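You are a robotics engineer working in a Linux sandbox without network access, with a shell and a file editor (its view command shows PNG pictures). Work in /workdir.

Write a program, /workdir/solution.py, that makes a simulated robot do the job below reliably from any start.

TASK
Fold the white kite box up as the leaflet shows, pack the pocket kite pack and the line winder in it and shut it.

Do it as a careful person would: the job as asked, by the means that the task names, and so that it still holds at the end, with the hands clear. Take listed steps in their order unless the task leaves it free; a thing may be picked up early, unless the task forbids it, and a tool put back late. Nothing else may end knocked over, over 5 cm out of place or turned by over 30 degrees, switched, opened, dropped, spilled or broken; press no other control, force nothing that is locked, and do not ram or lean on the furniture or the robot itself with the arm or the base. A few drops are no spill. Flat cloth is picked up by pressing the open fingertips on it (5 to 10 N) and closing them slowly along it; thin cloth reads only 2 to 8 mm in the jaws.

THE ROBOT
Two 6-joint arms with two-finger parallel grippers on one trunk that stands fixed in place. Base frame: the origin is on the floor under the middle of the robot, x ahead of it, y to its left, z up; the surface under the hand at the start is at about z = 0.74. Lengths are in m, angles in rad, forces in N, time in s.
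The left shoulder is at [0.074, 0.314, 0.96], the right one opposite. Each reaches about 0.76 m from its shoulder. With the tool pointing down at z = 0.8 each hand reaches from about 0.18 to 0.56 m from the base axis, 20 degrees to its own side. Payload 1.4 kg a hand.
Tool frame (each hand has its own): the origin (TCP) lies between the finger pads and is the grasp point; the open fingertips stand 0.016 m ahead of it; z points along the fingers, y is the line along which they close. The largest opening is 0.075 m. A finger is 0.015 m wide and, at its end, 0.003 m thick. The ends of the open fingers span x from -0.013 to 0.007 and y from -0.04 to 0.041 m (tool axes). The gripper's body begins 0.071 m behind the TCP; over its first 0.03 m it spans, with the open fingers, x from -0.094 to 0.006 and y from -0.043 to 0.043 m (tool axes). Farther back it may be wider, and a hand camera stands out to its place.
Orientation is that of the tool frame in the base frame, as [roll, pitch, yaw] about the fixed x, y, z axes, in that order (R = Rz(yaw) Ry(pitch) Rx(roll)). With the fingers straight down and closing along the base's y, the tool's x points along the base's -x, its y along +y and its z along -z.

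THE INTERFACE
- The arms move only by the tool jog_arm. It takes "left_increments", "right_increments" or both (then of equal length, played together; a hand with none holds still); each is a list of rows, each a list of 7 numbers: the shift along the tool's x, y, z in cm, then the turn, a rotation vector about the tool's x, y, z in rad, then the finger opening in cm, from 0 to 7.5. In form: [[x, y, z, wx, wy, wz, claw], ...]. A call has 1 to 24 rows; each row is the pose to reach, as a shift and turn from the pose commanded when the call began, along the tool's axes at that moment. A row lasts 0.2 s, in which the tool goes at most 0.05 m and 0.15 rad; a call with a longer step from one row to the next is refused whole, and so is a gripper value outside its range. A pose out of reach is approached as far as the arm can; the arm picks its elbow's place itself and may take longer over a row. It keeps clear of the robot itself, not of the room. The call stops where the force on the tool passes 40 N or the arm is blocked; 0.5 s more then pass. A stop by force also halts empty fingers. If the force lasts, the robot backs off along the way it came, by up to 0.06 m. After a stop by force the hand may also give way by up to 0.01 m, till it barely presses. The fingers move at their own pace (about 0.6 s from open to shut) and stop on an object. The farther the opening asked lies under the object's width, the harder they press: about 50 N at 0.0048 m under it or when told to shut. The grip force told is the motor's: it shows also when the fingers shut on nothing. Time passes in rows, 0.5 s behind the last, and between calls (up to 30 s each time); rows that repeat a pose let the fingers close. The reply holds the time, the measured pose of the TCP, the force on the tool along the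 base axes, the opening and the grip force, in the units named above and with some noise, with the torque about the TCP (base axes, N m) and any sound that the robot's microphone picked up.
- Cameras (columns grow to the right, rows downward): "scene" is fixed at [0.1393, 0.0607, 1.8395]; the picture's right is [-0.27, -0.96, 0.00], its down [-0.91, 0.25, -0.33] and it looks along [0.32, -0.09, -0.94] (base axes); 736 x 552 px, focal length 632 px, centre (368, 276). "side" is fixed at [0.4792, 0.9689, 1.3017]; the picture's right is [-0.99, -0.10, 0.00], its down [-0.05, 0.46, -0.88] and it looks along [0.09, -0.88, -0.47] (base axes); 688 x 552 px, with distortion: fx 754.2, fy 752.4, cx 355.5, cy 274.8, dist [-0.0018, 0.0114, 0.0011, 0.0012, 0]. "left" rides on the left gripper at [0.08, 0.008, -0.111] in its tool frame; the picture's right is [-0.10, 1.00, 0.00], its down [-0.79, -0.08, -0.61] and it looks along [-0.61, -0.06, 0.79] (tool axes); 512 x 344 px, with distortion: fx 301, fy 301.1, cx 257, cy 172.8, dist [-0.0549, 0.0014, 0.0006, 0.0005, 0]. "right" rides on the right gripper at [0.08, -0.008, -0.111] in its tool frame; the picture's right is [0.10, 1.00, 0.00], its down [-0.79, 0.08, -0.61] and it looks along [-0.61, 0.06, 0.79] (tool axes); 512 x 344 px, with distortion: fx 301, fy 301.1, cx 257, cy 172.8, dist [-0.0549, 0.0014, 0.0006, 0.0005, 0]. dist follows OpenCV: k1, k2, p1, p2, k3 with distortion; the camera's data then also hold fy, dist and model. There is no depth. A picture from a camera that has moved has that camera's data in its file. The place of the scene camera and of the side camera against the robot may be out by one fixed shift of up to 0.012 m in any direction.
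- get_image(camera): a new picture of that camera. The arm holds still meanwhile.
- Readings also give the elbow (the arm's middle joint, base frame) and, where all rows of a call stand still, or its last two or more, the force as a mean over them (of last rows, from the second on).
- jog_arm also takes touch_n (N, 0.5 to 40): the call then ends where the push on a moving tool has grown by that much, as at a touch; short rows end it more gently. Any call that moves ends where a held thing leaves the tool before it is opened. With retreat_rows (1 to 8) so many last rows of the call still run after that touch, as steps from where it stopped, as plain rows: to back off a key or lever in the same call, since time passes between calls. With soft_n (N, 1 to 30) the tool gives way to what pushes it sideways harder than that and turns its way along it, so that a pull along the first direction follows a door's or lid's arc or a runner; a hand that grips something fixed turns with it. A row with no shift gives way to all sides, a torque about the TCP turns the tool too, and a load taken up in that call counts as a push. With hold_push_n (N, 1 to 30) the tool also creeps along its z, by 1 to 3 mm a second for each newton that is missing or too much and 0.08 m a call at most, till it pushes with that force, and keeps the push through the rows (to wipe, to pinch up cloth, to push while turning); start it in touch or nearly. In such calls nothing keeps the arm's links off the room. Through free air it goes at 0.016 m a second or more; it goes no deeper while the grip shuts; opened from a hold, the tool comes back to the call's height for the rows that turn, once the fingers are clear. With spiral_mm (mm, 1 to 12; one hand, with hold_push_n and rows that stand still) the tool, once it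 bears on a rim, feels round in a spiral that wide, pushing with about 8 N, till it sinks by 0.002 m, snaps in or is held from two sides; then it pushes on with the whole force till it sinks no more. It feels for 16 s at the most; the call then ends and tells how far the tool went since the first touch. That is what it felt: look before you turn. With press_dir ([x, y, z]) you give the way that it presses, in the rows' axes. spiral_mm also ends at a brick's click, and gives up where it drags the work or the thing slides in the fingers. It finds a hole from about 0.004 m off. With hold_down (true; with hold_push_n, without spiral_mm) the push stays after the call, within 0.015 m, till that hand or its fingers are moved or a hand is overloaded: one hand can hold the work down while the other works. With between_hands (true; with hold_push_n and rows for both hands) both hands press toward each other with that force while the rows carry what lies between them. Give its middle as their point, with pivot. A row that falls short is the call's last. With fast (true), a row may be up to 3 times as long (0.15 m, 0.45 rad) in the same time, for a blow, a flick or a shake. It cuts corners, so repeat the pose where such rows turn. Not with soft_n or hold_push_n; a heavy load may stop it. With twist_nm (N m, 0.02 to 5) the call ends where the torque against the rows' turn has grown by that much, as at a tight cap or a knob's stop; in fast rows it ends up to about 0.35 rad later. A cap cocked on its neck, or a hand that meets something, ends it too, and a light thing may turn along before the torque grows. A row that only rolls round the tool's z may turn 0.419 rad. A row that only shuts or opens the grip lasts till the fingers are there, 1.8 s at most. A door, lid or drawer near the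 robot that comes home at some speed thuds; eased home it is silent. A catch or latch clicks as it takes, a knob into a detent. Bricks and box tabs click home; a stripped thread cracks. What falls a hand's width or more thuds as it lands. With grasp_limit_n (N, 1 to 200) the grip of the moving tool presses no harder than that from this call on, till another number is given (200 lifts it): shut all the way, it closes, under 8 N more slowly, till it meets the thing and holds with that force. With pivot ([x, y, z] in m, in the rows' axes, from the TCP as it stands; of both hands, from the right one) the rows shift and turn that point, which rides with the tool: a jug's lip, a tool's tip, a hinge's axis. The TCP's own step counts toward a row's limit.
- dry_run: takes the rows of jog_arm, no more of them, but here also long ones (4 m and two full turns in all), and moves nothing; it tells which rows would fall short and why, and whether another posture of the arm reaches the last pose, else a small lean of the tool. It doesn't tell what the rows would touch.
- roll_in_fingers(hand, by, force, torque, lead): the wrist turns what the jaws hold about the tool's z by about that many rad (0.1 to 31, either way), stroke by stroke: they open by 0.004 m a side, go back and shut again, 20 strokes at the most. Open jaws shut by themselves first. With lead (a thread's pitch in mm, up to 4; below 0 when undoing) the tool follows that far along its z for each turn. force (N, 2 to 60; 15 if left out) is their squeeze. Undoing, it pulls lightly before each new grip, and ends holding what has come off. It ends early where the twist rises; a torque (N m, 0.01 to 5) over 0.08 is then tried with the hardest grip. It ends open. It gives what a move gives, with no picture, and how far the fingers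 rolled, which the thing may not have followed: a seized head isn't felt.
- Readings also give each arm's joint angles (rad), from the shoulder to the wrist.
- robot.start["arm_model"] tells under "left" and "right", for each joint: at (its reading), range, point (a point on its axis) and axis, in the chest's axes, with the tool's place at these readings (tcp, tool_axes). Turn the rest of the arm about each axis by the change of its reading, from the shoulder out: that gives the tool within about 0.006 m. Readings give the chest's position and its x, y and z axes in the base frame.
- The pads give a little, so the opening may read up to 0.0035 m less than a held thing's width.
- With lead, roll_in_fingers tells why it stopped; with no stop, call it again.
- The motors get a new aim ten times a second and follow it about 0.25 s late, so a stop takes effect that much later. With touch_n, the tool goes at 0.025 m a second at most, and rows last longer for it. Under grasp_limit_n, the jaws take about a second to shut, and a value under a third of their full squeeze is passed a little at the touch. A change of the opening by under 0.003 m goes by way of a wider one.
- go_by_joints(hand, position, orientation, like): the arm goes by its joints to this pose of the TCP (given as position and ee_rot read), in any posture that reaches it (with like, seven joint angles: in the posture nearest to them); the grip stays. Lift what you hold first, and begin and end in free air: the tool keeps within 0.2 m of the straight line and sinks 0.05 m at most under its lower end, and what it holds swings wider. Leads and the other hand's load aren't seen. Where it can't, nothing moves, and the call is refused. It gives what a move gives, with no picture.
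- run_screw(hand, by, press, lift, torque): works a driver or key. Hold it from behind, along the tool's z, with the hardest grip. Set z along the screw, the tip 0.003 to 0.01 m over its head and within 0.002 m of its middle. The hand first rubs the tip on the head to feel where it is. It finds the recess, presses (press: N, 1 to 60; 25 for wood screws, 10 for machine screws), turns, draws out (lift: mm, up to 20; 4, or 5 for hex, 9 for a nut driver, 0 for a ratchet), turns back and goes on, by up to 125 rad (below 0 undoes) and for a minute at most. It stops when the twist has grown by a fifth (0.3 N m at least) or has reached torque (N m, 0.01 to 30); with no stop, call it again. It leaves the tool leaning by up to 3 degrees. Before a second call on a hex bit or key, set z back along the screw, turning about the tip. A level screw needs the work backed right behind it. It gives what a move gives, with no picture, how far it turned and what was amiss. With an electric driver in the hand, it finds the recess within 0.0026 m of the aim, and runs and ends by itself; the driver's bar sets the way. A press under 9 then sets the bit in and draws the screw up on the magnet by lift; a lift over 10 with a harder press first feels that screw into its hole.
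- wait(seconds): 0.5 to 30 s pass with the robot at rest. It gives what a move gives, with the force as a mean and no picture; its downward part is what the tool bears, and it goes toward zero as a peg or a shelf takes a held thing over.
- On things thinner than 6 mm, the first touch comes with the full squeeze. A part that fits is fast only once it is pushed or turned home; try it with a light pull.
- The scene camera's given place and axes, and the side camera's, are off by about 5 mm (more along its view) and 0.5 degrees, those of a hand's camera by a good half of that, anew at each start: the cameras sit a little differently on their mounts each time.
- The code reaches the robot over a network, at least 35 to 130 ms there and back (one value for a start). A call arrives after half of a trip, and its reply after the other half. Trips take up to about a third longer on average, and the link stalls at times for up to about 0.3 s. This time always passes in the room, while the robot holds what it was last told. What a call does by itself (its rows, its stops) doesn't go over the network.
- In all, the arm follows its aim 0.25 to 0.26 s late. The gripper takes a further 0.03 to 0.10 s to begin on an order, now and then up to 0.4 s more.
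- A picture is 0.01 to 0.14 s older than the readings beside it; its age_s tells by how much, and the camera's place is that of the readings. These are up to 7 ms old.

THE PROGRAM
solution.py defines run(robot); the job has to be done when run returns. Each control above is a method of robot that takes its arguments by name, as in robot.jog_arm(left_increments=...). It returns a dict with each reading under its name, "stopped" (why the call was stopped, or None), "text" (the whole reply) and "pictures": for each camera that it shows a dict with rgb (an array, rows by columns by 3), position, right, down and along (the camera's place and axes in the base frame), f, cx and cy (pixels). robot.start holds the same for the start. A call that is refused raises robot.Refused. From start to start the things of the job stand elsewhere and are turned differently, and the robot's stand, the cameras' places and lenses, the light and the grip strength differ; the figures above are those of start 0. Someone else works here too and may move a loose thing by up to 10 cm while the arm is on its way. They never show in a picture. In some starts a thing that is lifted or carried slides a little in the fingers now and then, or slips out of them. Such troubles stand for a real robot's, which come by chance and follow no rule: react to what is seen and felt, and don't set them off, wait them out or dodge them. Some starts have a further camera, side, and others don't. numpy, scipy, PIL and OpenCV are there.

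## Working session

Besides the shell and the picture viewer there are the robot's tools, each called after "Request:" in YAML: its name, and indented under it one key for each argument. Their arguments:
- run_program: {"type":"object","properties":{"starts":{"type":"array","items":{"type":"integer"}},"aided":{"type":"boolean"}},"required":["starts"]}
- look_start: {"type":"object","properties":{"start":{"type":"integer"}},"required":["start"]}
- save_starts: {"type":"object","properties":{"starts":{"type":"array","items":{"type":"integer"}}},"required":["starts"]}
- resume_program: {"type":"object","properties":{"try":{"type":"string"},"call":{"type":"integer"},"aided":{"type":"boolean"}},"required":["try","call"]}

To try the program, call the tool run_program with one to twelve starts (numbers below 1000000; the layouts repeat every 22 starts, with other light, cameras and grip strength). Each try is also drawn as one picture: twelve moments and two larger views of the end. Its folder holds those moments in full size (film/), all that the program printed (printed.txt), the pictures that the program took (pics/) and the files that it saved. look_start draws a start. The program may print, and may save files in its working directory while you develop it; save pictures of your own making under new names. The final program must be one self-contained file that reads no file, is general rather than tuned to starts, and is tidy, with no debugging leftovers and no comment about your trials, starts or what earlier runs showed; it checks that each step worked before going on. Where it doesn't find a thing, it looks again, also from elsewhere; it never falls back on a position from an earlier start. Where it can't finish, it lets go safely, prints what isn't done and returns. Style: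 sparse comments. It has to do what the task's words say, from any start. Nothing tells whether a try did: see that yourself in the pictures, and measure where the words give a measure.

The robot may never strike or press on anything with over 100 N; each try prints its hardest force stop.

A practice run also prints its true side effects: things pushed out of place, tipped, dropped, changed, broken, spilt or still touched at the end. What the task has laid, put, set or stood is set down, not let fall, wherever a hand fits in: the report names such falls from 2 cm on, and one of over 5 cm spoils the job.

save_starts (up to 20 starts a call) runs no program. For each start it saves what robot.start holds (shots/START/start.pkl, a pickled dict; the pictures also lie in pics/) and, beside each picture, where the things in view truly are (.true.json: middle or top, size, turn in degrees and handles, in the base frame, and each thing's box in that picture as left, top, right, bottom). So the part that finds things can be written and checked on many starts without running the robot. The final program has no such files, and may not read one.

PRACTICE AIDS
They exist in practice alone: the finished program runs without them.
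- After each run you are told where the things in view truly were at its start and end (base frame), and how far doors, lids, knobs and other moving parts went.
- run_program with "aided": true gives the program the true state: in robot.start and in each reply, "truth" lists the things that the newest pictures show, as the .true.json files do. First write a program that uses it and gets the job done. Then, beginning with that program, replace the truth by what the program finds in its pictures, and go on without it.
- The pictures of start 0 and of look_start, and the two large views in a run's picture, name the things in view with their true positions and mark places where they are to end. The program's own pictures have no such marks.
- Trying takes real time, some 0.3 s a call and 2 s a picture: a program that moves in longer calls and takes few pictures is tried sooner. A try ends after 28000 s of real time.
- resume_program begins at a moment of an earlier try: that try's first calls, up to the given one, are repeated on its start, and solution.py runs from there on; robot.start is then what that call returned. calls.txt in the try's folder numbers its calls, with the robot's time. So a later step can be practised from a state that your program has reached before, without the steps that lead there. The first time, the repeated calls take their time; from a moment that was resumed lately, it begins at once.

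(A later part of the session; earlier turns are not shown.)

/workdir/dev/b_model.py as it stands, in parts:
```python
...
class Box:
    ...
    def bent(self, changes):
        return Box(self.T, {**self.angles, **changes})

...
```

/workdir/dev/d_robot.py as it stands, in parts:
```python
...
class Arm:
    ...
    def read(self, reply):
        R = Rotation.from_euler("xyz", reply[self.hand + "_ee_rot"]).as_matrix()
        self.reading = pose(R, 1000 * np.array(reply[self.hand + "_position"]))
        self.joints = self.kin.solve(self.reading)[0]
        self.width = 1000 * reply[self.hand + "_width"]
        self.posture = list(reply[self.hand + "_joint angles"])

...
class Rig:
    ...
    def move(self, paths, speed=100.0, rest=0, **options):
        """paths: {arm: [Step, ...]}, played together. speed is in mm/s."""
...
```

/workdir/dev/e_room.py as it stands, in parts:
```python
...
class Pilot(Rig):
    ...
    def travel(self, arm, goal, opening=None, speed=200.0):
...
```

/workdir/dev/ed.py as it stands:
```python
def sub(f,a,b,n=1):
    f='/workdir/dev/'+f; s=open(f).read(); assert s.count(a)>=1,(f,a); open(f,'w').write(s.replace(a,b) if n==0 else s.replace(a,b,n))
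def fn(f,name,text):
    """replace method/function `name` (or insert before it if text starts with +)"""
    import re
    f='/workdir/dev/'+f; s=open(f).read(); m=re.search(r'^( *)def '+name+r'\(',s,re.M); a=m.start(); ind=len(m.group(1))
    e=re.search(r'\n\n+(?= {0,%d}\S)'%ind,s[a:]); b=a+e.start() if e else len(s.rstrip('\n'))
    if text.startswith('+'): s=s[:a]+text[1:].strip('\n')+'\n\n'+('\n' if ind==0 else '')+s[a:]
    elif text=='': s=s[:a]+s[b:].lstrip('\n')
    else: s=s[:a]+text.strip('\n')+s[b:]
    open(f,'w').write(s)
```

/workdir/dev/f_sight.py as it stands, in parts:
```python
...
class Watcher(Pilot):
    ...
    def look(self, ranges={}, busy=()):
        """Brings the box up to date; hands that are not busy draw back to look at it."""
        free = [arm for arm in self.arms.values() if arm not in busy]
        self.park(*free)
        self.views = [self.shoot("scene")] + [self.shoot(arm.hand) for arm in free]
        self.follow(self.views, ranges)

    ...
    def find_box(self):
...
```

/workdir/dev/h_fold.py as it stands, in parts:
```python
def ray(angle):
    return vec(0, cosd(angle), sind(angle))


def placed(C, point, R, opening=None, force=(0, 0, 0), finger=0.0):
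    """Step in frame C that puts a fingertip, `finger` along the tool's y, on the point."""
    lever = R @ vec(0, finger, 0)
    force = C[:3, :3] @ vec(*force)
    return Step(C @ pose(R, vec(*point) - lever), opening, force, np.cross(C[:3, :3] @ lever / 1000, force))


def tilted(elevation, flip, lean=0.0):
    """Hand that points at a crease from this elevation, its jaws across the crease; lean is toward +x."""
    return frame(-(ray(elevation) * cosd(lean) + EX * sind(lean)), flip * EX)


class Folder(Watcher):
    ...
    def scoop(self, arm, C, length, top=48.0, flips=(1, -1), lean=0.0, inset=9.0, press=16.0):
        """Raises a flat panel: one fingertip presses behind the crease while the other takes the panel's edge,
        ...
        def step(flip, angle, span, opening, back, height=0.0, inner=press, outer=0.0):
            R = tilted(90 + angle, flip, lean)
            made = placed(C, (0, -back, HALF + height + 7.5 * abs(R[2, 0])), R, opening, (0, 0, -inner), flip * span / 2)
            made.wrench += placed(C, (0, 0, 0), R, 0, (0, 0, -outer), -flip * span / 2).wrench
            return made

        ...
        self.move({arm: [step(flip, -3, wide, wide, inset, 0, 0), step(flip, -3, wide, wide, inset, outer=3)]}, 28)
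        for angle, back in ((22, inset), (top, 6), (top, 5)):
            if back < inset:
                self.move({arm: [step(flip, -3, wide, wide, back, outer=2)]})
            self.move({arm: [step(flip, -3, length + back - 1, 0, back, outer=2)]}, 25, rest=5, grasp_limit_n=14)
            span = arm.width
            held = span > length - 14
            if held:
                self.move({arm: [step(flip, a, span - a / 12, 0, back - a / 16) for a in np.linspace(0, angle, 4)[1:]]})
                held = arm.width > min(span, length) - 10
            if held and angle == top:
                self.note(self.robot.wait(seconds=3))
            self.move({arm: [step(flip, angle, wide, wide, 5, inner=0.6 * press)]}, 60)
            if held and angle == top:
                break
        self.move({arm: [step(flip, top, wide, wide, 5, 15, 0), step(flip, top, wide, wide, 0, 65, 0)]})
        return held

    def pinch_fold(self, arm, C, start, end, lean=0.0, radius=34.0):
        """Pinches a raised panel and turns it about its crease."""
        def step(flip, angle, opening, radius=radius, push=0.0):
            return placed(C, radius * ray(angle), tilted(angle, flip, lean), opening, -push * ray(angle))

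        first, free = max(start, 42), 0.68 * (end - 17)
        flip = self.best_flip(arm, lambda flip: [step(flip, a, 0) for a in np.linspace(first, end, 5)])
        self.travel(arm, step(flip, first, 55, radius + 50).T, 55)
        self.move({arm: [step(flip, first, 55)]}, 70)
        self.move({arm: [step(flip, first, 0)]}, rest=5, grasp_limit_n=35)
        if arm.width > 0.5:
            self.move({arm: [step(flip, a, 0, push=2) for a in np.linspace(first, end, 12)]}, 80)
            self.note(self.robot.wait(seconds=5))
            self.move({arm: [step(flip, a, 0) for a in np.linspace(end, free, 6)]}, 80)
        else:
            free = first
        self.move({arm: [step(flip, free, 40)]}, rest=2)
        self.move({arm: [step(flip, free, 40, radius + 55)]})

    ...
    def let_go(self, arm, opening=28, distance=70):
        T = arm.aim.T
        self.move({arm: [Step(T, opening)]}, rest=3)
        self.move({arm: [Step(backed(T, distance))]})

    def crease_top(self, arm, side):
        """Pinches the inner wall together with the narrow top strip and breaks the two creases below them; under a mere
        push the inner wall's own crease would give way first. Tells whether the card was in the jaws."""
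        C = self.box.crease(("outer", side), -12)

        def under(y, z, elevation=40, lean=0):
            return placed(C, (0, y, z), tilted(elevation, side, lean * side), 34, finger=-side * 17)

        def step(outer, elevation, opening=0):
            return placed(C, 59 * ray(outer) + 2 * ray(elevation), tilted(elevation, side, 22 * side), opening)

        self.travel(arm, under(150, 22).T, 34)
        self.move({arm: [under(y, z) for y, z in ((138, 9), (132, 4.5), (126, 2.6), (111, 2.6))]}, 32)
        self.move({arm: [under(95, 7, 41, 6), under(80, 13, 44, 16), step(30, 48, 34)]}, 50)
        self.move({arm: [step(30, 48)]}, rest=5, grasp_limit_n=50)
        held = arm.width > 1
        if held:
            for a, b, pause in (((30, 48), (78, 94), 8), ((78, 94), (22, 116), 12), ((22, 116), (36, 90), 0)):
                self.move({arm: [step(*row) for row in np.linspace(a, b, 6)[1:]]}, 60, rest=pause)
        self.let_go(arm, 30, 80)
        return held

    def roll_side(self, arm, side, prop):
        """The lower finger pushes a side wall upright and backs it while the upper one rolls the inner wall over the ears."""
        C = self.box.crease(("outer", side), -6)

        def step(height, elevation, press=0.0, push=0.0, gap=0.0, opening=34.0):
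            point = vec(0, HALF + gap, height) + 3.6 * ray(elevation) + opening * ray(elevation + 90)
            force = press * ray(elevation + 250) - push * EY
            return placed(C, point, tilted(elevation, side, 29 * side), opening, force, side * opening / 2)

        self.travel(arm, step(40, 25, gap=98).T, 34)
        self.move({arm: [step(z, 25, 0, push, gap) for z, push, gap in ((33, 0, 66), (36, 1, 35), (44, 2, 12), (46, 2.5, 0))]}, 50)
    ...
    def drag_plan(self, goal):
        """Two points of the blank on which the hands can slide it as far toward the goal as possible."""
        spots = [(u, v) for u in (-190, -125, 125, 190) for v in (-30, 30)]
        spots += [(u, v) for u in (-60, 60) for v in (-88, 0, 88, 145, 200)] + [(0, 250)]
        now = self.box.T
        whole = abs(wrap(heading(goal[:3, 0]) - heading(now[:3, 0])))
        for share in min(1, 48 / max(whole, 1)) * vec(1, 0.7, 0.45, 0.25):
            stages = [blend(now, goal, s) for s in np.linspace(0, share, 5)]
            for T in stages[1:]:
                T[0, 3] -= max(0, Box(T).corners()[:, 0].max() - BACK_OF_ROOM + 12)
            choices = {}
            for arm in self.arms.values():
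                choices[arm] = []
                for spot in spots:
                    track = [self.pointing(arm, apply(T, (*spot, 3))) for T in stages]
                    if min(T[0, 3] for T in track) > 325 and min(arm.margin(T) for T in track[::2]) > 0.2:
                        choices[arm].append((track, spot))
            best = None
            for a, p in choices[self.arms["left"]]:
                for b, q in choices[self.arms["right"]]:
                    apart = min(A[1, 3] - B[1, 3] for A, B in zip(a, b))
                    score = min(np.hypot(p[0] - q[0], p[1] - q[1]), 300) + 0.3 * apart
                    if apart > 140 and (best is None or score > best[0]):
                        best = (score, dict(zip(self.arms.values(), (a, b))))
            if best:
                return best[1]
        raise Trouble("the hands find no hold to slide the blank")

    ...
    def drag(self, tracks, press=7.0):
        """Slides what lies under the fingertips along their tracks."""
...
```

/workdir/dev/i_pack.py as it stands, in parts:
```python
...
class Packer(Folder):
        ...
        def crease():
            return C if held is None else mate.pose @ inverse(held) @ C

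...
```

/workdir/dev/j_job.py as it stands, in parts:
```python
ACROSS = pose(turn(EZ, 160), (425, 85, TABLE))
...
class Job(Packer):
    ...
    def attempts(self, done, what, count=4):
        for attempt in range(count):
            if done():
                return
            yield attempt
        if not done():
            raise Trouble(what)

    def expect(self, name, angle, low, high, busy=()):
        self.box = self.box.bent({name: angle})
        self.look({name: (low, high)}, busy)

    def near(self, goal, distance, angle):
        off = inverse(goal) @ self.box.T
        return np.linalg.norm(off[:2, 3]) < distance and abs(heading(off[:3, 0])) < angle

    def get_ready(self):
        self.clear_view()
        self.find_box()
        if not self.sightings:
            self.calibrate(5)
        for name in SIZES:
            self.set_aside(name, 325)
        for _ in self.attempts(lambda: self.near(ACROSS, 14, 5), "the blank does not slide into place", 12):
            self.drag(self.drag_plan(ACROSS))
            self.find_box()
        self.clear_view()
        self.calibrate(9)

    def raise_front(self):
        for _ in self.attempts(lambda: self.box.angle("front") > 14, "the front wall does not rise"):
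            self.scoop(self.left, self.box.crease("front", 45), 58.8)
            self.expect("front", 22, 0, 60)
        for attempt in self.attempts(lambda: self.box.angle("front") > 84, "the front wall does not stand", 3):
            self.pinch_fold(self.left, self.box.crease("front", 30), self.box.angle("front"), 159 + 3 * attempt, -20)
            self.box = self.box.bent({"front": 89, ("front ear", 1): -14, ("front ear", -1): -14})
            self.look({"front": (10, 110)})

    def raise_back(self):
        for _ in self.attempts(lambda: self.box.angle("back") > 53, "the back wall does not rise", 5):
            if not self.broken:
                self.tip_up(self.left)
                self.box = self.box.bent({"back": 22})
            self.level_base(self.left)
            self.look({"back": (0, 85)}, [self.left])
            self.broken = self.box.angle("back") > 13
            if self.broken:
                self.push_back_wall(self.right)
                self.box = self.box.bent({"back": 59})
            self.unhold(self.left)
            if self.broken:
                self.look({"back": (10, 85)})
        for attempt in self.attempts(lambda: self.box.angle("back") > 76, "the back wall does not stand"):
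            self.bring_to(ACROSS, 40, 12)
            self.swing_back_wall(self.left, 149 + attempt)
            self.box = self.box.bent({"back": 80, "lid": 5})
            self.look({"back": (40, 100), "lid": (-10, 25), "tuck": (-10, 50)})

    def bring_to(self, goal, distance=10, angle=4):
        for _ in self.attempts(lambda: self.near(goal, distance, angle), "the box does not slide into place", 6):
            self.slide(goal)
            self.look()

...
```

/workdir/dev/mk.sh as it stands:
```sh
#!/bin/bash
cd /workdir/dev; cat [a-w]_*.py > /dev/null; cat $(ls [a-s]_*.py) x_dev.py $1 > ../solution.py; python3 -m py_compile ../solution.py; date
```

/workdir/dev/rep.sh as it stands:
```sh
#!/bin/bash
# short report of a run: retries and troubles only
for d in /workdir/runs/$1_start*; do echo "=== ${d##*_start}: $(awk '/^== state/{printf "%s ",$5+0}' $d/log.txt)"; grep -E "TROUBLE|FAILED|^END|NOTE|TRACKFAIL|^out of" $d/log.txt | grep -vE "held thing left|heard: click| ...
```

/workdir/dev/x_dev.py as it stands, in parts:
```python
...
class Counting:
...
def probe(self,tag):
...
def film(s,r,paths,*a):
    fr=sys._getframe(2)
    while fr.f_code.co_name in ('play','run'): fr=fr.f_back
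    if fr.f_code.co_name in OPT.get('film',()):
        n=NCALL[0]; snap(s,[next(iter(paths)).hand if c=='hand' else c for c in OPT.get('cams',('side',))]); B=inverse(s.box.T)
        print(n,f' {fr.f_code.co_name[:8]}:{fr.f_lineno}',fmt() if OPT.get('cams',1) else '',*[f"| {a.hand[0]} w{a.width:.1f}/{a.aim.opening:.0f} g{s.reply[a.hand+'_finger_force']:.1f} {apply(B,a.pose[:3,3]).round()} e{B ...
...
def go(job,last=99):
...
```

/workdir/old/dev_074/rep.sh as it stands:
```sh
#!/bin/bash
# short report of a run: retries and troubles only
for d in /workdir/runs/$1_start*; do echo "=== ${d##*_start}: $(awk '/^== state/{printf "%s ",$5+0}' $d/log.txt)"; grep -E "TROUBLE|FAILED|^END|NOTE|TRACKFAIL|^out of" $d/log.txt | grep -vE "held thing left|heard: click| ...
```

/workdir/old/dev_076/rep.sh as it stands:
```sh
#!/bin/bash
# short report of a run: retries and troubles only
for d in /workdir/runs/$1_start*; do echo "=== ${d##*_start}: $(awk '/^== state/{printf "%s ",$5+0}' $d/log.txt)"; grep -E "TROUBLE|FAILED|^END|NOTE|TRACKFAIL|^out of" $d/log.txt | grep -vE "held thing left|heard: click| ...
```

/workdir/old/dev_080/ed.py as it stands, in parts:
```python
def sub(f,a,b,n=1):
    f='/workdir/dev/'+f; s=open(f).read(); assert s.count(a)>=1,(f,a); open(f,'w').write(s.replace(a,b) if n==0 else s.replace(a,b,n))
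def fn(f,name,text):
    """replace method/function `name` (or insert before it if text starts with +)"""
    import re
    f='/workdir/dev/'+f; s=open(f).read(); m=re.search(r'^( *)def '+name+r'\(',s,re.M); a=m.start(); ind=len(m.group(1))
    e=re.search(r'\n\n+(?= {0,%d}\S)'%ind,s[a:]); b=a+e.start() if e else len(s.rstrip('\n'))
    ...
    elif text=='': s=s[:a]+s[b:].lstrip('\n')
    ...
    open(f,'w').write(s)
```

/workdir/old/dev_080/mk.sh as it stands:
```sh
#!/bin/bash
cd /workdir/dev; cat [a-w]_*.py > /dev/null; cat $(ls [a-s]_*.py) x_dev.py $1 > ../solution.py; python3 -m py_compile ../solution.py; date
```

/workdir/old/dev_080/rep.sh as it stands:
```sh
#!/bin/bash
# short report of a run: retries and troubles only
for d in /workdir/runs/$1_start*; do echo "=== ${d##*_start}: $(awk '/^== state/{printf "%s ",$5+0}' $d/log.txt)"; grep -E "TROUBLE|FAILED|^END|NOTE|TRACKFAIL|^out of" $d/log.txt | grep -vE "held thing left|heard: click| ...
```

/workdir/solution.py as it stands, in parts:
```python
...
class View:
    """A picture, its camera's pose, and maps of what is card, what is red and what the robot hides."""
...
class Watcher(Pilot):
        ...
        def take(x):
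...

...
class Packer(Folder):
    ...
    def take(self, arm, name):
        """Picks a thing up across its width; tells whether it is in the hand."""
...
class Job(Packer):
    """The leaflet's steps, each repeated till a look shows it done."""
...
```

```bash
cd /workdir && cat > /tmp/p.py <<'E'
exec(open('/workdir/dev/ed.py').read())
sub('h_fold.py','''                self.move({arm: [step(flip, a, span - a / 12, 0, back - a / 16) for a in np.linspace(0, angle, 4)[1:]]})
''','''                self.move({arm: [step(flip, a, span - a / 12, 0, back - a / 16, inner=press - max(a - 25, 0) / 7)
                                 for a in np.linspace(0, angle, 4)[1:]]})
''')
sub('h_fold.py','''        self.travel(arm, step(flip, first, 55, radius + 50).T, 55)
        self.move({arm: [step(flip, first, 55)]}, 70)
''','''        self.travel(arm, step(flip, first - 4, 55, radius + 50).T, 55)
        self.move({arm: [step(flip, first - 5, 55, radius + 16), step(flip, first, 55)]}, 70)
''')
sub('h_fold.py','''        now = self.box.T
        whole''','''        now = self.box.T
        if self.box.angle("front") > 6:
            spots = [(u, v) for u, v in spots if v > -20]
        whole''')
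fn('j_job.py','raise_front','''
    def drag_to(self, goal, distance, angle, look):
        for _ in self.attempts(lambda: self.near(goal, distance, angle), "the blank does not slide into place", 12):
            self.drag(self.drag_plan(goal))
            look()

    def raise_front(self):
        for _ in self.attempts(lambda: self.box.angle("front") > 84, "the front wall does not stand", 7):
            if self.box.angle("front") < 55:
                self.drag_to(ACROSS, 36, 9, self.look)
            else:
                self.bring_to(ACROSS, 36, 9)
            angle = self.box.angle("front")
            if angle < 20:
                self.scoop(self.left, self.box.crease("front", 45), 58.8)
                self.expect("front", 25, 0, 60)
            else:
                self.pinch_fold(self.left, self.box.crease("front", 30), angle, 159 if angle < 70 else 163, -20)
                self.box = self.box.bent({"front": 89, ("front ear", 1): -14, ("front ear", -1): -14})
                self.look({"front": (10, 110)})
''')
sub('j_job.py','''        for _ in self.attempts(lambda: self.near(ACROSS, 14, 5), "the blank does not slide into place", 12):
            self.drag(self.drag_plan(ACROSS))
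            self.find_box()
''','''        self.drag_to(ACROSS, 14, 5, self.find_box)
''')
sub('j_job.py','''            if not self.broken:
                self.tip_up''','''            if not self.broken:
                self.bring_to(ACROSS, 45, 12)
                self.tip_up''')
E
python3 /tmp/p.py; awk '/state6 /{p=1} p' runs/081_start108/log.txt | head -24 | cut -c1-170; grep -h -A1 " rolled" runs/081_start1*/log.txt | grep -v "^--" | grep rolled | cut -c1-120 | head -30
```

```text
== state6 at call 252: stand the long walls up (cpu 23)
269 fold_side [402, -2] -90 e[-4, -2]+0 i+=14(+4) F87 B79 q0.75
293   rolled [403, -1] -90 back=85 fe+=90 be+=90 o+=90 t+=9 i+=140 be-=90
      l tip [-90.2  26.7  33.7] aim [-90.   25.9  33.9] F [-0.6 -1.1  1. ] w 2.3
      r tip [78.4 -4.  29.1] aim [81.5 -6.  23.6] F [-1.3  2.1 -3.7] w 28.1
  NOTE 297 latch:1367 stopped in row 5 (right hand): the held thing left the tool; the commanded pose is now the measured one
  NOTE 299 latch:1369 stopped in row 8 (right hand): the held thing left the tool; the commanded pose is now the measured one
  NOTE 303 latch:1369 stopped in row 8 (right hand): the held thing left the tool; the commanded pose is now the measured one
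  NOTE 306 latch:1367 stopped in row 3 (right hand): the held thing left the tool; the commanded pose is now the measured one
  NOTE 310 latch:1367 stopped in row 4 (right hand): the held thing left the tool; the commanded pose is now the measured one
  NOTE 314 latch:1367 stopped in row 4 (right hand): the held thing left the tool; the commanded pose is now the measured one
  NOTE 321 latch:1367 stopped in row 2 (right hand): the held thing left the tool; the commanded pose is now the measured one
  NOTE 323 latch:1369 stopped in row 8 (right hand): the held thing left the tool; the commanded pose is now the measured one
  NOTE 326 latch:1367 stopped in row 3 (right hand): the held thing left the tool; the commanded pose is now the measured one
  NOTE 327 latch:1367 stopped in row 2 (right hand): the held thing left the tool; the commanded pose is now the measured one
  NOTE 331 latch:1367 stopped in row 3 (right hand): the held thing left the tool; the commanded pose is now the measured one
  NOTE 335 latch:1367 stopped in row 4 (right hand): the held thing left the tool; the commanded pose is now the measured one
  NOTE 336 latch:1367 stopped in row 2 (right hand): the held thing left the tool; the commanded pose is now the measured one
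  NOTE 338 latch:1369 stopped in row 3 (right hand): the held thing left the tool; the commanded pose is now the measured one
  NOTE 341 latch:1367 stopped in row 4 (right hand): the held thing left the tool; the commanded pose is now the measured one
  NOTE 348 latch:1367 stopped in row 2 (right hand): the held thing left the tool; the commanded pose is now the measured one
  NOTE 352 latch:1367 stopped in row 3 (right hand): the held thing left the tool; the commanded pose is now the measured one
  NOTE 357 latch:1369 stopped in row 7 (right hand): the held thing left the tool; the commanded pose is now the measured one
  NOTE 360 latch:1367 stopped in row 4 (right hand): the held thing left the tool; the commanded pose is now the measured one
329   rolled [398, -4] -91 back=87 fe+=90 be+=90 o+=90 t+=98 i+=53 be-=91
395   rolled [400, 1] -91 fe-=90 be-=90 o-=90 i-=52
323   rolled [399, 2] -91 front=86 back=88 fe+=89 o+=89 t+=98 i+=63 be-=92
386   rolled [405, 2] -88 fe-=90 be-=90 o-=90 t-=98 i-=52
309   rolled [402, -1] -91 front=86 back=88 fe+=90 o+=90 t+=99 i+=54 be-=90
371   rolled [401, 0] -91 fe-=90 be-=90 o-=90 t-=99 i-=50
342   rolled [398, -4] -90 back=87 be+=90 o+=90 t+=98 i+=53 be-=90
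399   rolled [400, -2] -90 fe-=90 be-=90 o-=90 t-=98 i-=49
328   rolled [407, 4] -89 back=88 fe+=89 be+=89 o+=89 t+=98 i+=55 be-=90
393   rolled [409, 6] -87 back=86 fe-=89 o-=89 t-=98 i-=50
316   rolled [410, -6] -90 back=88 fe+=89 be+=89 o+=89 t+=98 i+=56 be-=91
371   rolled [410, -2] -90 fe-=90 be-=90 o-=90 t-=99 i-=51
322   rolled [407, -3] -90 back=86 fe+=89 be+=89 o+=89 t+=98 i+=55 be-=91
388   rolled [407, -1] -90 fe-=90 be-=90 o-=90 i-=52
293   rolled [403, -1] -90 back=85 fe+=90 be+=90 o+=90 t+=9 i+=140 be-=90
394   rolled [400, -3] -92 back=88 fe+=89 be+=89 o+=88 t+=44 i+=111 be-=90
490   rolled [398, -8] -93 fe+=89 be+=89 o+=88 t+=44 i+=110 be-=90
595   rolled [404, -2] -91 fe+=89 be+=89 o+=88 t+=44 i+=110 be-=90
699   rolled [403, -7] -92 fe+=89 be+=89 o+=88 t+=44 i+=111 be-=90
792   rolled [402, -11] -93 fe+=89 be+=89 o+=88 t+=44 i+=110 be-=90
897   rolled [406, 0] -91 fe+=89 be+=89 o+=88 t+=44 i+=111 be-=90
341   rolled [402, -4] -90 front=87 back=87 fe+=89 be+=89 o+=89 t+=98 i+=56 be-=91
410   rolled [404, -3] -90 fe-=90 be-=90 o-=90 t-=99 i-=54
301   rolled [412, 0] -90 front=86 back=88 fe+=89 be+=89 o+=89 t+=98 i+=55 be-=91
353   rolled [415, 5] -91 fe-=89 be-=89 o-=89 t-=98 i-=54
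```

```bash
cd /workdir && grep -h -A2 " pressed" runs/081_start1*/log.txt runs/076_start*/log.txt | grep " l tip" | cut -c1-110 | head -20; grep -h -A2 " rolled" runs/081_start1*/log.txt | grep -E " w 0\.[0-9]| w -?0" | cut -c1-110 | head; grep "fold_side" runs/081_start108/log.txt | cut -c1-130 | head -5
```

```text
      l tip [-89.5 -21.4  65.1] aim [-90.5 -22.   65. ] F [  0.1   0.2 -15. ] w 0.0
      l tip [-90.  -23.1  64.7] aim [-90.5 -22.   65. ] F [  0.7   1.1 -15.8] w 0.0
      l tip [-90.6 -23.1  62.7] aim [-90.5 -22.   65. ] F [ -0.    0.2 -14.2] w 0.0
      l tip [-89.8 -23.   65.2] aim [-90.5 -22.   65. ] F [ -0.5  -0.6 -14.4] w 0.0
      l tip [-90.3 -23.8  63.2] aim [-90.5 -22.   65. ] F [  0.7   1.2 -15.1] w 0.0
      l tip [-91.7 -24.5  61.2] aim [-90.5 -22.   65. ] F [  0.1   0.3 -14. ] w 0.0
      l tip [-90.  -22.5  65.2] aim [-90.5 -22.   65. ] F [  0.2   0.3 -15.4] w 0.0
      l tip [-90.7 -24.7  63. ] aim [-90.5 -22.   65. ] F [  0.4   0.7 -15. ] w 0.0
      l tip [-91.8 -23.7  62.5] aim [-90.5 -22.   65. ] F [  0.4   0.  -14.4] w 0.0
      l tip [-91.  -22.5  64.1] aim [-90.5 -22.   65. ] F [  0.6   0.6 -15.3] w 0.0
      l tip [-90.7 -23.8  63.9] aim [-90.5 -22.   65. ] F [  0.9   1.3 -16. ] w 0.0
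      l tip [-91.  -22.8  63.8] aim [-90.5 -22.   65. ] F [  0.1  -0.2 -14.4] w 0.0
      l tip [-89.8 -23.   65.2] aim [-90.5 -22.   65. ] F [  0.5   0.7 -15.6] w 0.0
      l tip [-89.7 -24.1  63.4] aim [-90.5 -22.   65. ] F [  0.5   0.7 -14.9] w 0.0
      l tip [-90.3 -25.   61.8] aim [-90.5 -22.   65. ] F [ -0.    0.3 -13.9] w 0.0
      l tip [-89.4 -22.8  63.9] aim [-90.5 -22.   65. ] F [  0.5   0.9 -15.1] w 0.0
      l tip [-89.9 -24.2  63.5] aim [-90.5 -22.   65. ] F [  0.6   1.  -15.2] w 0.0
      l tip [-91.3 -24.3  62. ] aim [-90.5 -22.   65. ] F [  0.4   0.3 -14.1] w 0.0
      l tip [-92.2 -20.4  63.6] aim [-90.5 -22.   65. ] F [  1.2   0.6 -15.2] w 0.0
      r tip [37.1 -9.5  7.2] aim [37.3 -8.   6. ] F [ -1.3   1.4 -16.3] w 0.0
      r tip [36.6 -6.2  9.3] aim [37.3 -8.   6. ] F [ -1.1   1.1 -16.4] w 0.0
      r tip [36.8 -8.8  8. ] aim [37.3 -8.   6. ] F [ -1.3   1.4 -16.6] w 0.0
      r tip [38.  -5.6 10.1] aim [37.3 -8.   6. ] F [ -1.9   2.  -17.8] w 0.0
      r tip [36.7 -8.1  7.8] aim [37.3 -8.   6. ] F [ -1.7   2.1 -16.9] w 0.0
      r tip [38.4 -9.5  7.7] aim [37.3 -8.   6. ] F [ -2.1   2.5 -17.7] w 0.0
      r tip [36.3 -9.1  8.2] aim [37.3 -8.   6. ] F [ -1.6   1.9 -17. ] w 0.0
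      r tip [37.8 -9.5  7.5] aim [37.3 -8.   6. ] F [ -1.5   1.8 -16.8] w 0.0
      r tip [35.8 -9.9  7. ] aim [37.3 -8.   6. ] F [ -1.2   1.4 -15.9] w 0.0
269 fold_side [402, -2] -90 e[-4, -2]+0 i+=14(+4) F87 B79 q0.75
379 fold_side [399, -4] -92 e[-5, -2]-0 fe+=86 be+=85 o+=52 t+=34(+14) i+=77(-14) be-=88(+2) F87 B80 q0.72
475 fold_side [397, -9] -93 e[-4, -3]-0 fe+=86 be+=85 o+=52 t+=34(+13) i+=77(-12) be-=88(+2) w-=-2 F87 B80 q0.72
568 fold_side [396, -13] -94 e[-4, -2]-1 lid=1 fe+=86(+2) be+=85 o+=52 t+=34(+13) i+=77(-11) F87 B80 q0.71
675 fold_side [403, -8] -92 e[-4, -2]-0 fe+=86(+2) be+=85 o+=52(-2) t+=34(+17) i+=77(-16) be-=88(+2) F88 B80 q0.73
```

```bash
cd /workdir && cat > /tmp/p.py <<'E'
exec(open('/workdir/dev/ed.py').read())
fn('h_fold.py','crease_top','''
    def crease_top(self, arm, side):
        """Pinches the inner wall together with the narrow top strip and breaks the two creases below them; under a mere
        push the inner wall's own crease would give way first. Tells whether the card was in the jaws."""
        C = self.box.crease(("outer", side), -12)

        def under(y, z, elevation=40, lean=0):
            return placed(C, (0, y, z), tilted(elevation, side, lean * side), 34, finger=-side * 17)

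        def step(outer, elevation, opening=0, short=3.0):
            return placed(C, 59 * ray(outer) + short * ray(elevation), tilted(elevation, side, 22 * side), opening)

        def swing(start, end, pause=0):
            self.move({arm: [step(*row) for row in np.linspace(start, end, 6)[1:]]}, 60, rest=pause)

        self.travel(arm, under(150, 22).T, 34)
        self.move({arm: [under(y, z) for y, z in ((138, 9), (132, 4.5), (126, 2.6), (111, 2.6))]}, 32)
        self.move({arm: [under(95, 7, 41, 6), under(80, 13, 44, 16), step(30, 48, 34, 1)]}, 50)
        self.move({arm: [step(30, 48, short=1)]}, rest=5, grasp_limit_n=50)
        held = arm.width > 1
        if held:
            swing((30, 48), (79, 93))
            # The hand's height is surer than its place, so it takes the upright wall anew.
            self.move({arm: [step(79, 93, 9)]}, rest=2)
            self.move({arm: [step(79, 93, 9, 15), step(79, 93, 9)]}, 30, rest=2)
            self.move({arm: [step(79, 93)]}, rest=5, grasp_limit_n=50)
            swing((79, 93), (22, 116), 12)
            self.probe("creased")
            swing((22, 116), (36, 90))
        self.let_go(arm, 30, 80)
        return held
''')
sub('x_dev.py',"('play','run'): fr=fr.f_back\n    if fr","('play','run','swing'): fr=fr.f_back\n    if fr")
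E
python3 /tmp/p.py; cat > dev/e1.py <<'E'
def run(robot):
    OPT.update(cap=900, probe=('pressed','rolled','creased'), film=('crease_top',), cams=())
    go(Job(Counting(robot)))
E
dev/mk.sh e1.py; python3 -c "import ast;ast.parse(open('solution.py').read())"
```

```text
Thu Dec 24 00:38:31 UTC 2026
```

Request:
run_program:
  starts: [100,101,108,111]
  aided: true

```text
start 100: the program ran to its end; ended at 1298 s after 607 calls; force stops 0; side effects: none; picture: runs/082_start100/film.png
truly, at the start (base frame, m): white kite box middle [0.419, 0.295, 0.741], turned -152.0 degrees; pocket kite pack middle [0.415, 0.524, 0.749], turned 44.0 degrees; white kite box inside top [0.421, 0.291, 0.743], turned -152.0 degrees; line winder middle [0.345, -0.173, 0.748], turned 155.0 degrees; white kite box right front ear middle [0.278, 0.315, 0.741], turned to -0.0 degrees (shut 90.0, open 0.0); white kite box front wall middle [0.378, 0.37, 0.741], turned to 0.0 degrees (shut 90.0, open 0.0)
truly, at the end (base frame, m): white kite box middle [0.398, -0.015, 0.741], turned -88.0 degrees; white kite box right wall top middle [0.401, -0.105, 0.801], turned to 80.5 degrees (shut 90.0, open 0.0); white kite box left wall top middle [0.394, 0.075, 0.801], turned to 80.8 degrees (shut 90.0, open 0.0); white kite box right outer wall middle [0.401, -0.108, 0.771], turned to 89.6 degrees (shut 90.0, open 0.0); white kite box right inner wall middle [0.401, -0.101, 0.773], turned to 98.7 degrees (shut 90.0, open 0.0); white kite box right lid wing middle [0.401, -0.095, 0.777], turned to 94.2 degrees (shut 90.0, open 0.0); white kite box left outer wall middle [0.394, 0.079, 0.771], turned to 89.6 degrees (shut 90.0, open 0.0); white kite box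 left inner wall middle [0.395, 0.072, 0.773], turned to 98.4 degrees (shut 90.0, open 0.0); white kite box lid middle [0.398, -0.015, 0.798], turned to 91.1 degrees (shut 90.0, open 0.0); white kite box front wall middle [0.34, -0.017, 0.771], turned to 87.3 degrees (shut 90.0, open 0.0); white kite box tuck flap middle [0.344, -0.017, 0.77], turned to 88.5 degrees (shut 90.0, open 0.0); white kite box back wall middle [0.454, -0.013, 0.771], turned to 91.3 degrees (shut 90.0, open 0.0); leaflet middle [0.768, 0.082, 0.873], turned -96.0 degrees
truly, parts that move: white kite box right front ear turns from 90 (shut) to 0 (open) degrees: -0 at the start, -28.4 to 154.7 on the way, 89.5 at the end; white kite box front wall turns from 90 (shut) to 0 (open) degrees: 0 at the start, 0 to 148.8 on the way, 87.3 at the end; white kite box left front ear turns from 90 (shut) to 0 (open) degrees: -0 at the start, -28.4 to 147.8 on the way, 89.5 at the end; white kite box right outer wall turns from 90 (shut) to 0 (open) degrees: -0 at the start, -0.2 to 90.6 on the way, 89.6 at the end; white kite box right wall top turns from 90 (shut) to 0 (open) degrees: 0 at the start, -0.1 to 91.3 on the way, 80.5 at the end; white kite box right inner wall turns from 90 (shut) to 0 (open) degrees: 0 at the start, -0.8 to 109.9 on the way, 98.7 at the end; white kite box left outer wall turns from 90 (shut) to 0 (open) degrees: -0 at the start, -0.2 to 90.5 on the way, 89.6 at the end; white kite box back wall turns from 90 (shut) to 0 (open) degrees: -0 at the start, -0 to 138.6 on the way, 91.3 at the end

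start 101: the program ran to its end; ended at 1232 s after 594 calls; force stops 0; side effects: none; picture: runs/082_start101/film.png
truly, at the start (base frame, m): white kite box middle [0.485, 0.025, 0.741], turned 130.0 degrees; pocket kite pack middle [0.427, 0.367, 0.749], turned -148.0 degrees; white kite box inside top [0.482, 0.022, 0.743], turned 130.0 degrees; line winder middle [0.558, -0.254, 0.748], turned 64.0 degrees; white kite box right inner wall middle [0.363, 0.168, 0.741], turned to 0.0 degrees (shut 90.0, open 0.0); white kite box right wall top middle [0.384, 0.143, 0.741], turned to 0.0 degrees (shut 90.0, open 0.0); white kite box right outer wall middle [0.406, 0.118, 0.741], turned to -0.0 degrees (shut 90.0, open 0.0); white kite box right front ear middle [0.475, 0.167, 0.741], turned to -0.0 degrees (shut 90.0, open 0.0); white kite box right back ear middle [0.346, 0.057, 0.741], turned to 0.0 degrees (shut 90.0, open 0.0); white kite box right lid wing middle [0.288, -0.008, 0.741], turned to 0.0 degrees (shut 90.0, open 0.0); white kite box front wall middle [0.551, 0.08, 0.741], turned to 0.0 degrees (shut 90.0, open 0.0); white kite box back wall middle [0.42, -0.031, 0.741], turned to -0.0 degrees (shut 90.0, open 0.0); white kite box lid middle [0.356, -0.086, 0.741], turned to -0.0 degrees (shut 90.0, open 0.0); white kite box tuck flap middle [0.294, -0.138, 0.741], turned to -0.0 degrees (shut 90.0, open 0.0); white kite box left lid wing middle [0.422, -0.165, 0.741], turned to 0.0 degrees (shut 90.0, open 0.0); white kite box left outer wall middle [0.565, -0.069, 0.741], turned to -0.0 degrees (shut 90.0, open 0.0)
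truly, at the end (base frame, m): white kite box middle [0.404, -0.005, 0.741], turned -92.0 degrees; white kite box right wall top middle [0.4, -0.095, 0.801], turned to 80.6 degrees (shut 90.0, open 0.0); white kite box left wall top middle [0.407, 0.085, 0.801], turned to 81.7 degrees (shut 90.0, open 0.0); white kite box right outer wall middle [0.4, -0.098, 0.771], turned to 89.6 degrees (shut 90.0, open 0.0); white kite box right inner wall middle [0.4, -0.091, 0.773], turned to 98.7 degrees (shut 90.0, open 0.0); white kite box right front ear middle [0.366, -0.093, 0.772], turned to 89.5 degrees (shut 90.0, open 0.0); white kite box right lid wing middle [0.401, -0.084, 0.777], turned to 96.2 degrees (shut 90.0, open 0.0); white kite box left outer wall middle [0.407, 0.089, 0.771], turned to 89.6 degrees (shut 90.0, open 0.0); white kite box left front ear middle [0.373, 0.087, 0.772], turned to 89.5 degrees (shut 90.0, open 0.0); white kite box left inner wall middle [0.407, 0.082, 0.772], turned to 97.5 degrees (shut 90.0, open 0.0); white kite box lid middle [0.404, -0.005, 0.798], turned to 91.1 degrees (shut 90.0, open 0.0); white kite box tuck flap middle [0.35, -0.003, 0.77], turned to 88.4 degrees (shut 90.0, open 0.0); white kite box front wall middle [0.345, -0.002, 0.771], turned to 85.1 degrees (shut 90.0, open 0.0); white kite box back wall middle [0.459, -0.007, 0.771], turned to 91.3 degrees (shut 90.0, open 0.0)
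truly, parts that move: white kite box right inner wall turns from 90 (shut) to 0 (open) degrees: 0 at the start, -0.4 to 109.6 on the way, 98.7 at the end; white kite box right wall top turns from 90 (shut) to 0 (open) degrees: 0 at the start, -2.7 to 98.1 on the way, 80.6 at the end; white kite box right outer wall turns from 90 (shut) to 0 (open) degrees: -0 at the start, -0.3 to 90.4 on the way, 89.6 at the end; white kite box right front ear turns from 90 (shut) to 0 (open) degrees: -0 at the start, -29.4 to 147.8 on the way, 89.5 at the end; white kite box right back ear turns from 90 (shut) to 0 (open) degrees: 0 at the start, -5.8 to 152.5 on the way, 89.5 at the end; white kite box right lid wing turns from 90 (shut) to 0 (open) degrees: 0 at the start, 0 to 167.9 on the way, 96.2 at the end; white kite box front wall turns from 90 (shut) to 0 (open) degrees: 0 at the start, 0 to 149.2 on the way, 85.1 at the end; white kite box back wall turns from 90 (shut) to 0 (open) degrees: -0 at the start, -0 to 138.6 on the way, 91.3 at the end

start 108: the program ran to its end; ended at 1852 s after 778 calls; force stops 0; side effects: none; picture: runs/082_start108/film.png
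truly, at the start (base frame, m): white kite box middle [0.532, 0.029, 0.741], turned 152.0 degrees; pocket kite pack middle [0.459, 0.449, 0.749], turned -67.0 degrees; white kite box inside top [0.53, 0.025, 0.743], turned 152.0 degrees; line winder middle [0.393, -0.35, 0.748], turned -110.0 degrees; white kite box right inner wall middle [0.365, 0.116, 0.741], turned to 0.0 degrees (shut 90.0, open 0.0); white kite box right wall top middle [0.394, 0.101, 0.741], turned to 0.0 degrees (shut 90.0, open 0.0); white kite box right front ear middle [0.469, 0.157, 0.741], turned to -0.0 degrees (shut 90.0, open 0.0); white kite box right outer wall middle [0.423, 0.086, 0.741], turned to -0.0 degrees (shut 90.0, open 0.0); white kite box right lid wing middle [0.36, -0.075, 0.741], turned to 0.0 degrees (shut 90.0, open 0.0); white kite box right back ear middle [0.391, 0.007, 0.741], turned to 0.0 degrees (shut 90.0, open 0.0); white kite box front wall middle [0.571, 0.105, 0.741], turned to 0.0 degrees (shut 90.0, open 0.0); white kite box lid middle [0.452, -0.122, 0.741], turned to -0.0 degrees (shut 90.0, open 0.0); white kite box tuck flap middle [0.415, -0.193, 0.741], turned to -0.0 degrees (shut 90.0, open 0.0); white kite box back wall middle [0.492, -0.047, 0.741], turned to -0.0 degrees (shut 90.0, open 0.0); white kite box left lid wing middle [0.544, -0.171, 0.741], turned to 0.0 degrees (shut 90.0, open 0.0); white kite box left front ear middle [0.673, 0.051, 0.741], turned to -0.0 degrees (shut 90.0, open 0.0)
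truly, at the end (base frame, m): white kite box middle [0.399, -0.001, 0.741], turned -91.0 degrees; white kite box right wall top middle [0.397, -0.091, 0.801], turned to 80.7 degrees (shut 90.0, open 0.0); white kite box left wall top middle [0.401, 0.089, 0.801], turned to 81.1 degrees (shut 90.0, open 0.0); white kite box right lid wing middle [0.396, -0.083, 0.783], turned to 88.9 degrees (shut 90.0, open 0.0); white kite box right outer wall middle [0.397, -0.094, 0.771], turned to 89.6 degrees (shut 90.0, open 0.0); white kite box left lid wing middle [0.399, 0.081, 0.783], turned to 90.0 degrees (shut 90.0, open 0.0); white kite box right inner wall middle [0.397, -0.087, 0.773], turned to 98.5 degrees (shut 90.0, open 0.0); white kite box right front ear middle [0.363, -0.09, 0.772], turned to 89.5 degrees (shut 90.0, open 0.0); white kite box left outer wall middle [0.401, 0.093, 0.771], turned to 89.6 degrees (shut 90.0, open 0.0); white kite box left front ear middle [0.366, 0.09, 0.772], turned to 89.5 degrees (shut 90.0, open 0.0); white kite box left inner wall middle [0.401, 0.086, 0.773], turned to 98.1 degrees (shut 90.0, open 0.0); white kite box lid middle [0.4, -0.001, 0.804], turned to 85.0 degrees (shut 90.0, open 0.0); white kite box tuck flap middle [0.345, 0.0, 0.782], turned to 92.8 degrees (shut 90.0, open 0.0); white kite box front wall middle [0.339, 0.0, 0.771], turned to 83.9 degrees (shut 90.0, open 0.0); white kite box back wall middle [0.455, -0.002, 0.771], turned to 91.1 degrees (shut 90.0, open 0.0)
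truly, parts that move: white kite box right inner wall turns from 90 (shut) to 0 (open) degrees: 0 at the start, -0.2 to 109.7 on the way, 98.5 at the end; white kite box right wall top turns from 90 (shut) to 0 (open) degrees: 0 at the start, 0 to 98.5 on the way, 80.7 at the end; white kite box right front ear turns from 90 (shut) to 0 (open) degrees: -0 at the start, -27.8 to 149.6 on the way, 89.5 at the end; white kite box right outer wall turns from 90 (shut) to 0 (open) degrees: -0 at the start, -0.2 to 90.4 on the way, 89.6 at the end; white kite box right lid wing turns from 90 (shut) to 0 (open) degrees: 0 at the start, 0 to 155.2 on the way, 88.9 at the end; white kite box right back ear turns from 90 (shut) to 0 (open) degrees: 0 at the start, -5.9 to 147.4 on the way, 89.5 at the end; white kite box front wall turns from 90 (shut) to 0 (open) degrees: 0 at the start, 0 to 148.8 on the way, 83.9 at the end; white kite box lid turns from 90 (shut) to 0 (open) degrees: -0 at the start, -37.8 to 91.3 on the way, 85 at the end

start 111: the program ran to its end; ended at 1164 s after 561 calls; force stops 0; side effects: none; picture: runs/082_start111/film.png
truly, at the start (base frame, m): white kite box middle [0.491, 0.003, 0.741], turned 115.0 degrees; pocket kite pack middle [0.455, 0.335, 0.749], turned 33.0 degrees; white kite box inside top [0.487, 0.001, 0.743], turned 115.0 degrees; line winder middle [0.341, -0.37, 0.748], turned -158.0 degrees; white kite box right back ear middle [0.366, 0.072, 0.741], turned to 0.0 degrees (shut 90.0, open 0.0); white kite box right lid wing middle [0.292, 0.026, 0.741], turned to 0.0 degrees (shut 90.0, open 0.0); white kite box right inner wall middle [0.412, 0.174, 0.741], turned to 0.0 degrees (shut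 90.0, open 0.0); white kite box right wall top middle [0.426, 0.145, 0.741], turned to 0.0 degrees (shut 90.0, open 0.0); white kite box right outer wall middle [0.44, 0.115, 0.741], turned to -0.0 degrees (shut 90.0, open 0.0); white kite box tuck flap middle [0.262, -0.101, 0.741], turned to -0.0 degrees (shut 90.0, open 0.0); white kite box back wall middle [0.412, -0.033, 0.741], turned to -0.0 degrees (shut 90.0, open 0.0); white kite box left lid wing middle [0.378, -0.162, 0.741], turned to 0.0 degrees (shut 90.0, open 0.0); white kite box lid middle [0.336, -0.068, 0.741], turned to -0.0 degrees (shut 90.0, open 0.0); white kite box right front ear middle [0.52, 0.143, 0.741], turned to -0.0 degrees (shut 90.0, open 0.0); white kite box left back ear middle [0.462, -0.137, 0.741], turned to 0.0 degrees (shut 90.0, open 0.0); white kite box front wall middle [0.569, 0.039, 0.741], turned to 0.0 degrees (shut 90.0, open 0.0)
truly, at the end (base frame, m): white kite box middle [0.396, 0.0, 0.741], turned -91.0 degrees; white kite box left wall top middle [0.398, 0.09, 0.801], turned to 83.6 degrees (shut 90.0, open 0.0); white kite box right wall top middle [0.394, -0.091, 0.801], turned to 80.6 degrees (shut 90.0, open 0.0); white kite box left outer wall middle [0.398, 0.093, 0.771], turned to 89.6 degrees (shut 90.0, open 0.0); white kite box right outer wall middle [0.394, -0.094, 0.771], turned to 89.6 degrees (shut 90.0, open 0.0); white kite box left front ear middle [0.363, 0.09, 0.772], turned to 89.5 degrees (shut 90.0, open 0.0); white kite box left inner wall middle [0.398, 0.086, 0.772], turned to 95.7 degrees (shut 90.0, open 0.0); white kite box left lid wing middle [0.398, 0.08, 0.777], turned to 94.2 degrees (shut 90.0, open 0.0); white kite box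 right front ear middle [0.36, -0.09, 0.772], turned to 89.5 degrees (shut 90.0, open 0.0); white kite box right inner wall middle [0.394, -0.087, 0.773], turned to 98.6 degrees (shut 90.0, open 0.0); white kite box lid middle [0.396, 0.0, 0.798], turned to 91.1 degrees (shut 90.0, open 0.0); white kite box tuck flap middle [0.342, 0.001, 0.77], turned to 88.4 degrees (shut 90.0, open 0.0); white kite box front wall middle [0.337, 0.001, 0.771], turned to 84.5 degrees (shut 90.0, open 0.0); white kite box back wall middle [0.452, -0.001, 0.771], turned to 91.3 degrees (shut 90.0, open 0.0)
truly, parts that move: white kite box right back ear turns from 90 (shut) to 0 (open) degrees: 0 at the start, -5.9 to 148.6 on the way, 89.5 at the end; white kite box right lid wing turns from 90 (shut) to 0 (open) degrees: 0 at the start, 0 to 157.1 on the way, 90.1 at the end; white kite box right inner wall turns from 90 (shut) to 0 (open) degrees: 0 at the start, -0.1 to 109.9 on the way, 98.6 at the end; white kite box right wall top turns from 90 (shut) to 0 (open) degrees: 0 at the start, -1.6 to 98.2 on the way, 80.6 at the end; white kite box right outer wall turns from 90 (shut) to 0 (open) degrees: -0 at the start, -0.2 to 90.4 on the way, 89.6 at the end; white kite box tuck flap turns from 90 (shut) to 0 (open) degrees: -0 at the start, -4.9 to 120.7 on the way, 88.4 at the end; white kite box back wall turns from 90 (shut) to 0 (open) degrees: -0 at the start, -0.1 to 138.6 on the way, 91.3 at the end; white kite box left lid wing turns from 90 (shut) to 0 (open) degrees: 0 at the start, -0.5 to 164.9 on the way, 94.2 at the end
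```

```bash
cd /workdir; grep -h -B8 " creased" runs/082_start*/log.txt | grep -E "creased|crease_t" | awk '{l[NR]=$0} /creased/{print l[NR-2]; print $0}' | sed -E 's/ +/ /g' | cut -c1-130; awk '/state11 /{p=1} p' runs/082_start108/log.txt | grep -v "^      " | cut -c1-150 | head -50; dev/rep.sh 082
```

```text
294 crease_t:1338 | r w2.3/0 g57.9 [114. -11. 65.] e[9.3 1.5 2.6] F[-1. 1. -2.]
297 creased [408, -16] -89 front=86 back=77 o+=31 t+=79 i+=8
375 crease_t:1338 | l w2.3/0 g57.2 [-112. -12. 66.] e[-7.5 -0.5 3.4] F[ 1. 1. -2.]
378 creased [408, -9] -89 o-=20 t-=76 i-=21
316 crease_t:1338 | r w2.4/0 g56.3 [111. -13. 65.] e[ 7. -0.6 2.4] F[-0. 1. -2.]
319 creased [397, -7] -90 back=78 o+=24 t+=79
391 crease_t:1338 | l w2.4/0 g56.3 [-112. -14. 64.] e[-7.3 -1.7 2. ] F[ 1. 1. -3.]
394 creased [399, -2] -90 o-=22 i-=16
280 crease_t:1338 | r w2.3/0 g50.0 [111. -12. 65.] e[7.1 0.2 2.2] F[-1. 1. -1.]
283 creased [404, -3] -90 o+=21 t+=78 i+=17
357 crease_t:1338 | l w2.3/0 g50.1 [-112. -12. 64.] e[-7.2 -0.5 1.7] F[ 1. 1. -3.]
360 creased [405, 2] -89 o-=22 t-=80 i-=15
288 crease_t:1338 | r w2.4/0 g52.4 [112. -12. 64.] e[ 7.5 -0.3 2. ] F[-0. 0. -1.]
291 creased [399, -5] -90 lid=3 o+=21 t+=81 i+=16
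364 crease_t:1338 | l w2.4/0 g51.5 [-113. -12. 64.] e[-9. -0.4 1.4] F[ 1. 1. -1.]
367 creased [402, -1] -89 back=86 o-=23 t-=77 i-=17
== state11 at call 537: fold the lid's flaps (cpu 47)
557 close [399, 1] -92 e[-5, -2]+0 lid=33(+5) tuck=80(-4) w+=89(-10) w-=90(+4) F84 B89 q0.57
  TRACKFAIL w+
    tuck 106
    tuck 106
    tuck 106
    tuck 108
    tuck 107
572   pressed [398, 1] -92 lid=91 tuck=88
583 close [398, 1] -92 e[-4, -4]-0 front=84(+4) back=91 lid=85 tuck=93(-12) w+=89(-10) w-=90(+4) F88 B91 q0.60
  TRACKFAIL tuck w+
592   pressed [398, 1] -92 lid=91 tuck=88
603 close [398, 1] -92 e[-4, -4]+0 front=84(+4) lid=85 tuck=93(-11) w+=89(-9) w-=90(+4) F88 B91 q0.61
  TRACKFAIL tuck w+
612   pressed [398, 1] -92 lid=91 tuck=88
623 close [398, 1] -92 e[-4, -4]+0 front=84(+4) lid=85 tuck=93(-7) w+=89(-9) w-=90(+4) F88 B92 q0.59
  TRACKFAIL w+
632   pressed [398, 1] -92 lid=91 tuck=88
643 close [399, 1] -92 e[-5, -4]+0 front=84(+4) lid=85(-2) tuck=93 w+=89(-9) w-=90(+4) F88 B92 q0.59
  TRACKFAIL w+
652   pressed [399, 1] -92 lid=91 tuck=88
663 close [399, 0] -92 e[-5, -3]+0 front=84(+4) lid=85(-2) tuck=93(-4) w+=89(-9) w-=90(+4) F88 B91 q0.61
  TRACKFAIL w+
TROUBLE 663 Trouble('the lid does not stay shut') ['close:1878', 'attempts:1699']
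672 carry_out [399, 0] -92 e[-5, -3]+0 front=84(+4) tuck=93(-4) w+=89(-9) w-=90(+4) F88 B92 q0.60
  TRACKFAIL w+
681   pressed [399, 0] -92 lid=91 tuck=88
692 close [399, 0] -92 e[-5, -3]+0 front=84(+4) lid=85(-2) tuck=93(-4) w+=89(-9) w-=90(+3) F88 B91 q0.62
  TRACKFAIL w+
701   pressed [399, 0] -92 lid=91 tuck=88
712 close [399, 0] -92 e[-4, -4]+0 front=84(+4) lid=85(-2) tuck=93(-5) w+=89(-8) w-=90(+3) F88 B92 q0.61
  TRACKFAIL w+
721   pressed [399, 0] -91 lid=91 tuck=88
732 close [399, 0] -91 e[-4, -4]-0 front=84(+4) lid=85 tuck=93(-7) w+=89(-8) w-=90(+3) F88 B91 q0.61
  TRACKFAIL w+
741   pressed [399, 0] -91 lid=91 tuck=88
752 close [399, -1] -91 e[-4, -3]-0 front=84(+4) lid=84 tuck=93(-7) w+=89(-8) w-=90(+3) F88 B92 q0.58
  TRACKFAIL tuck w+
761   pressed [399, -1] -91 lid=91 tuck=88
772 close [399, -1] -91 e[-4, -3]-0 front=84(+4) lid=85(-2) tuck=93(-7) w+=89(-8) w-=90(+3) F88 B91 q0.60
  TRACKFAIL w+
TROUBLE 772 Trouble('the lid does not stay shut') ['close:1878', 'attempts:1699']
FAILED 776 Trouble('the lid does not stay shut') ['carry_out:1907', 'close:1878', 'attempts:1699']
    [399, -1] -91 
=== 100: 110 140 184 209 245 266 347 435 457 479 558 604 
END [398, -15] -88  91.1 88.5 87.3
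=== 101: 112 142 186 211 247 268 363 433 456 478 545 591 
  TRACKFAIL front
END [404, -5] -92  91.1 88.4 85.1
=== 108: 96 126 170 195 231 252 329 400 422 445 537 
  TRACKFAIL lid tuck w- w+
  TRACKFAIL tuck w+
  TRACKFAIL tuck w+
TROUBLE 663 Trouble('the lid does not stay shut') ['close:1878', 'attempts:1699']
  TRACKFAIL tuck w+
TROUBLE 772 Trouble('the lid does not stay shut') ['close:1878', 'attempts:1699']
FAILED 776 Trouble('the lid does not stay shut') ['carry_out:1907', 'close:1878', 'attempts:1699']
=== 111: 104 134 178 203 239 260 336 403 426 445 512 558 
END [396, 0] -91  91.1 88.4 84.5
```

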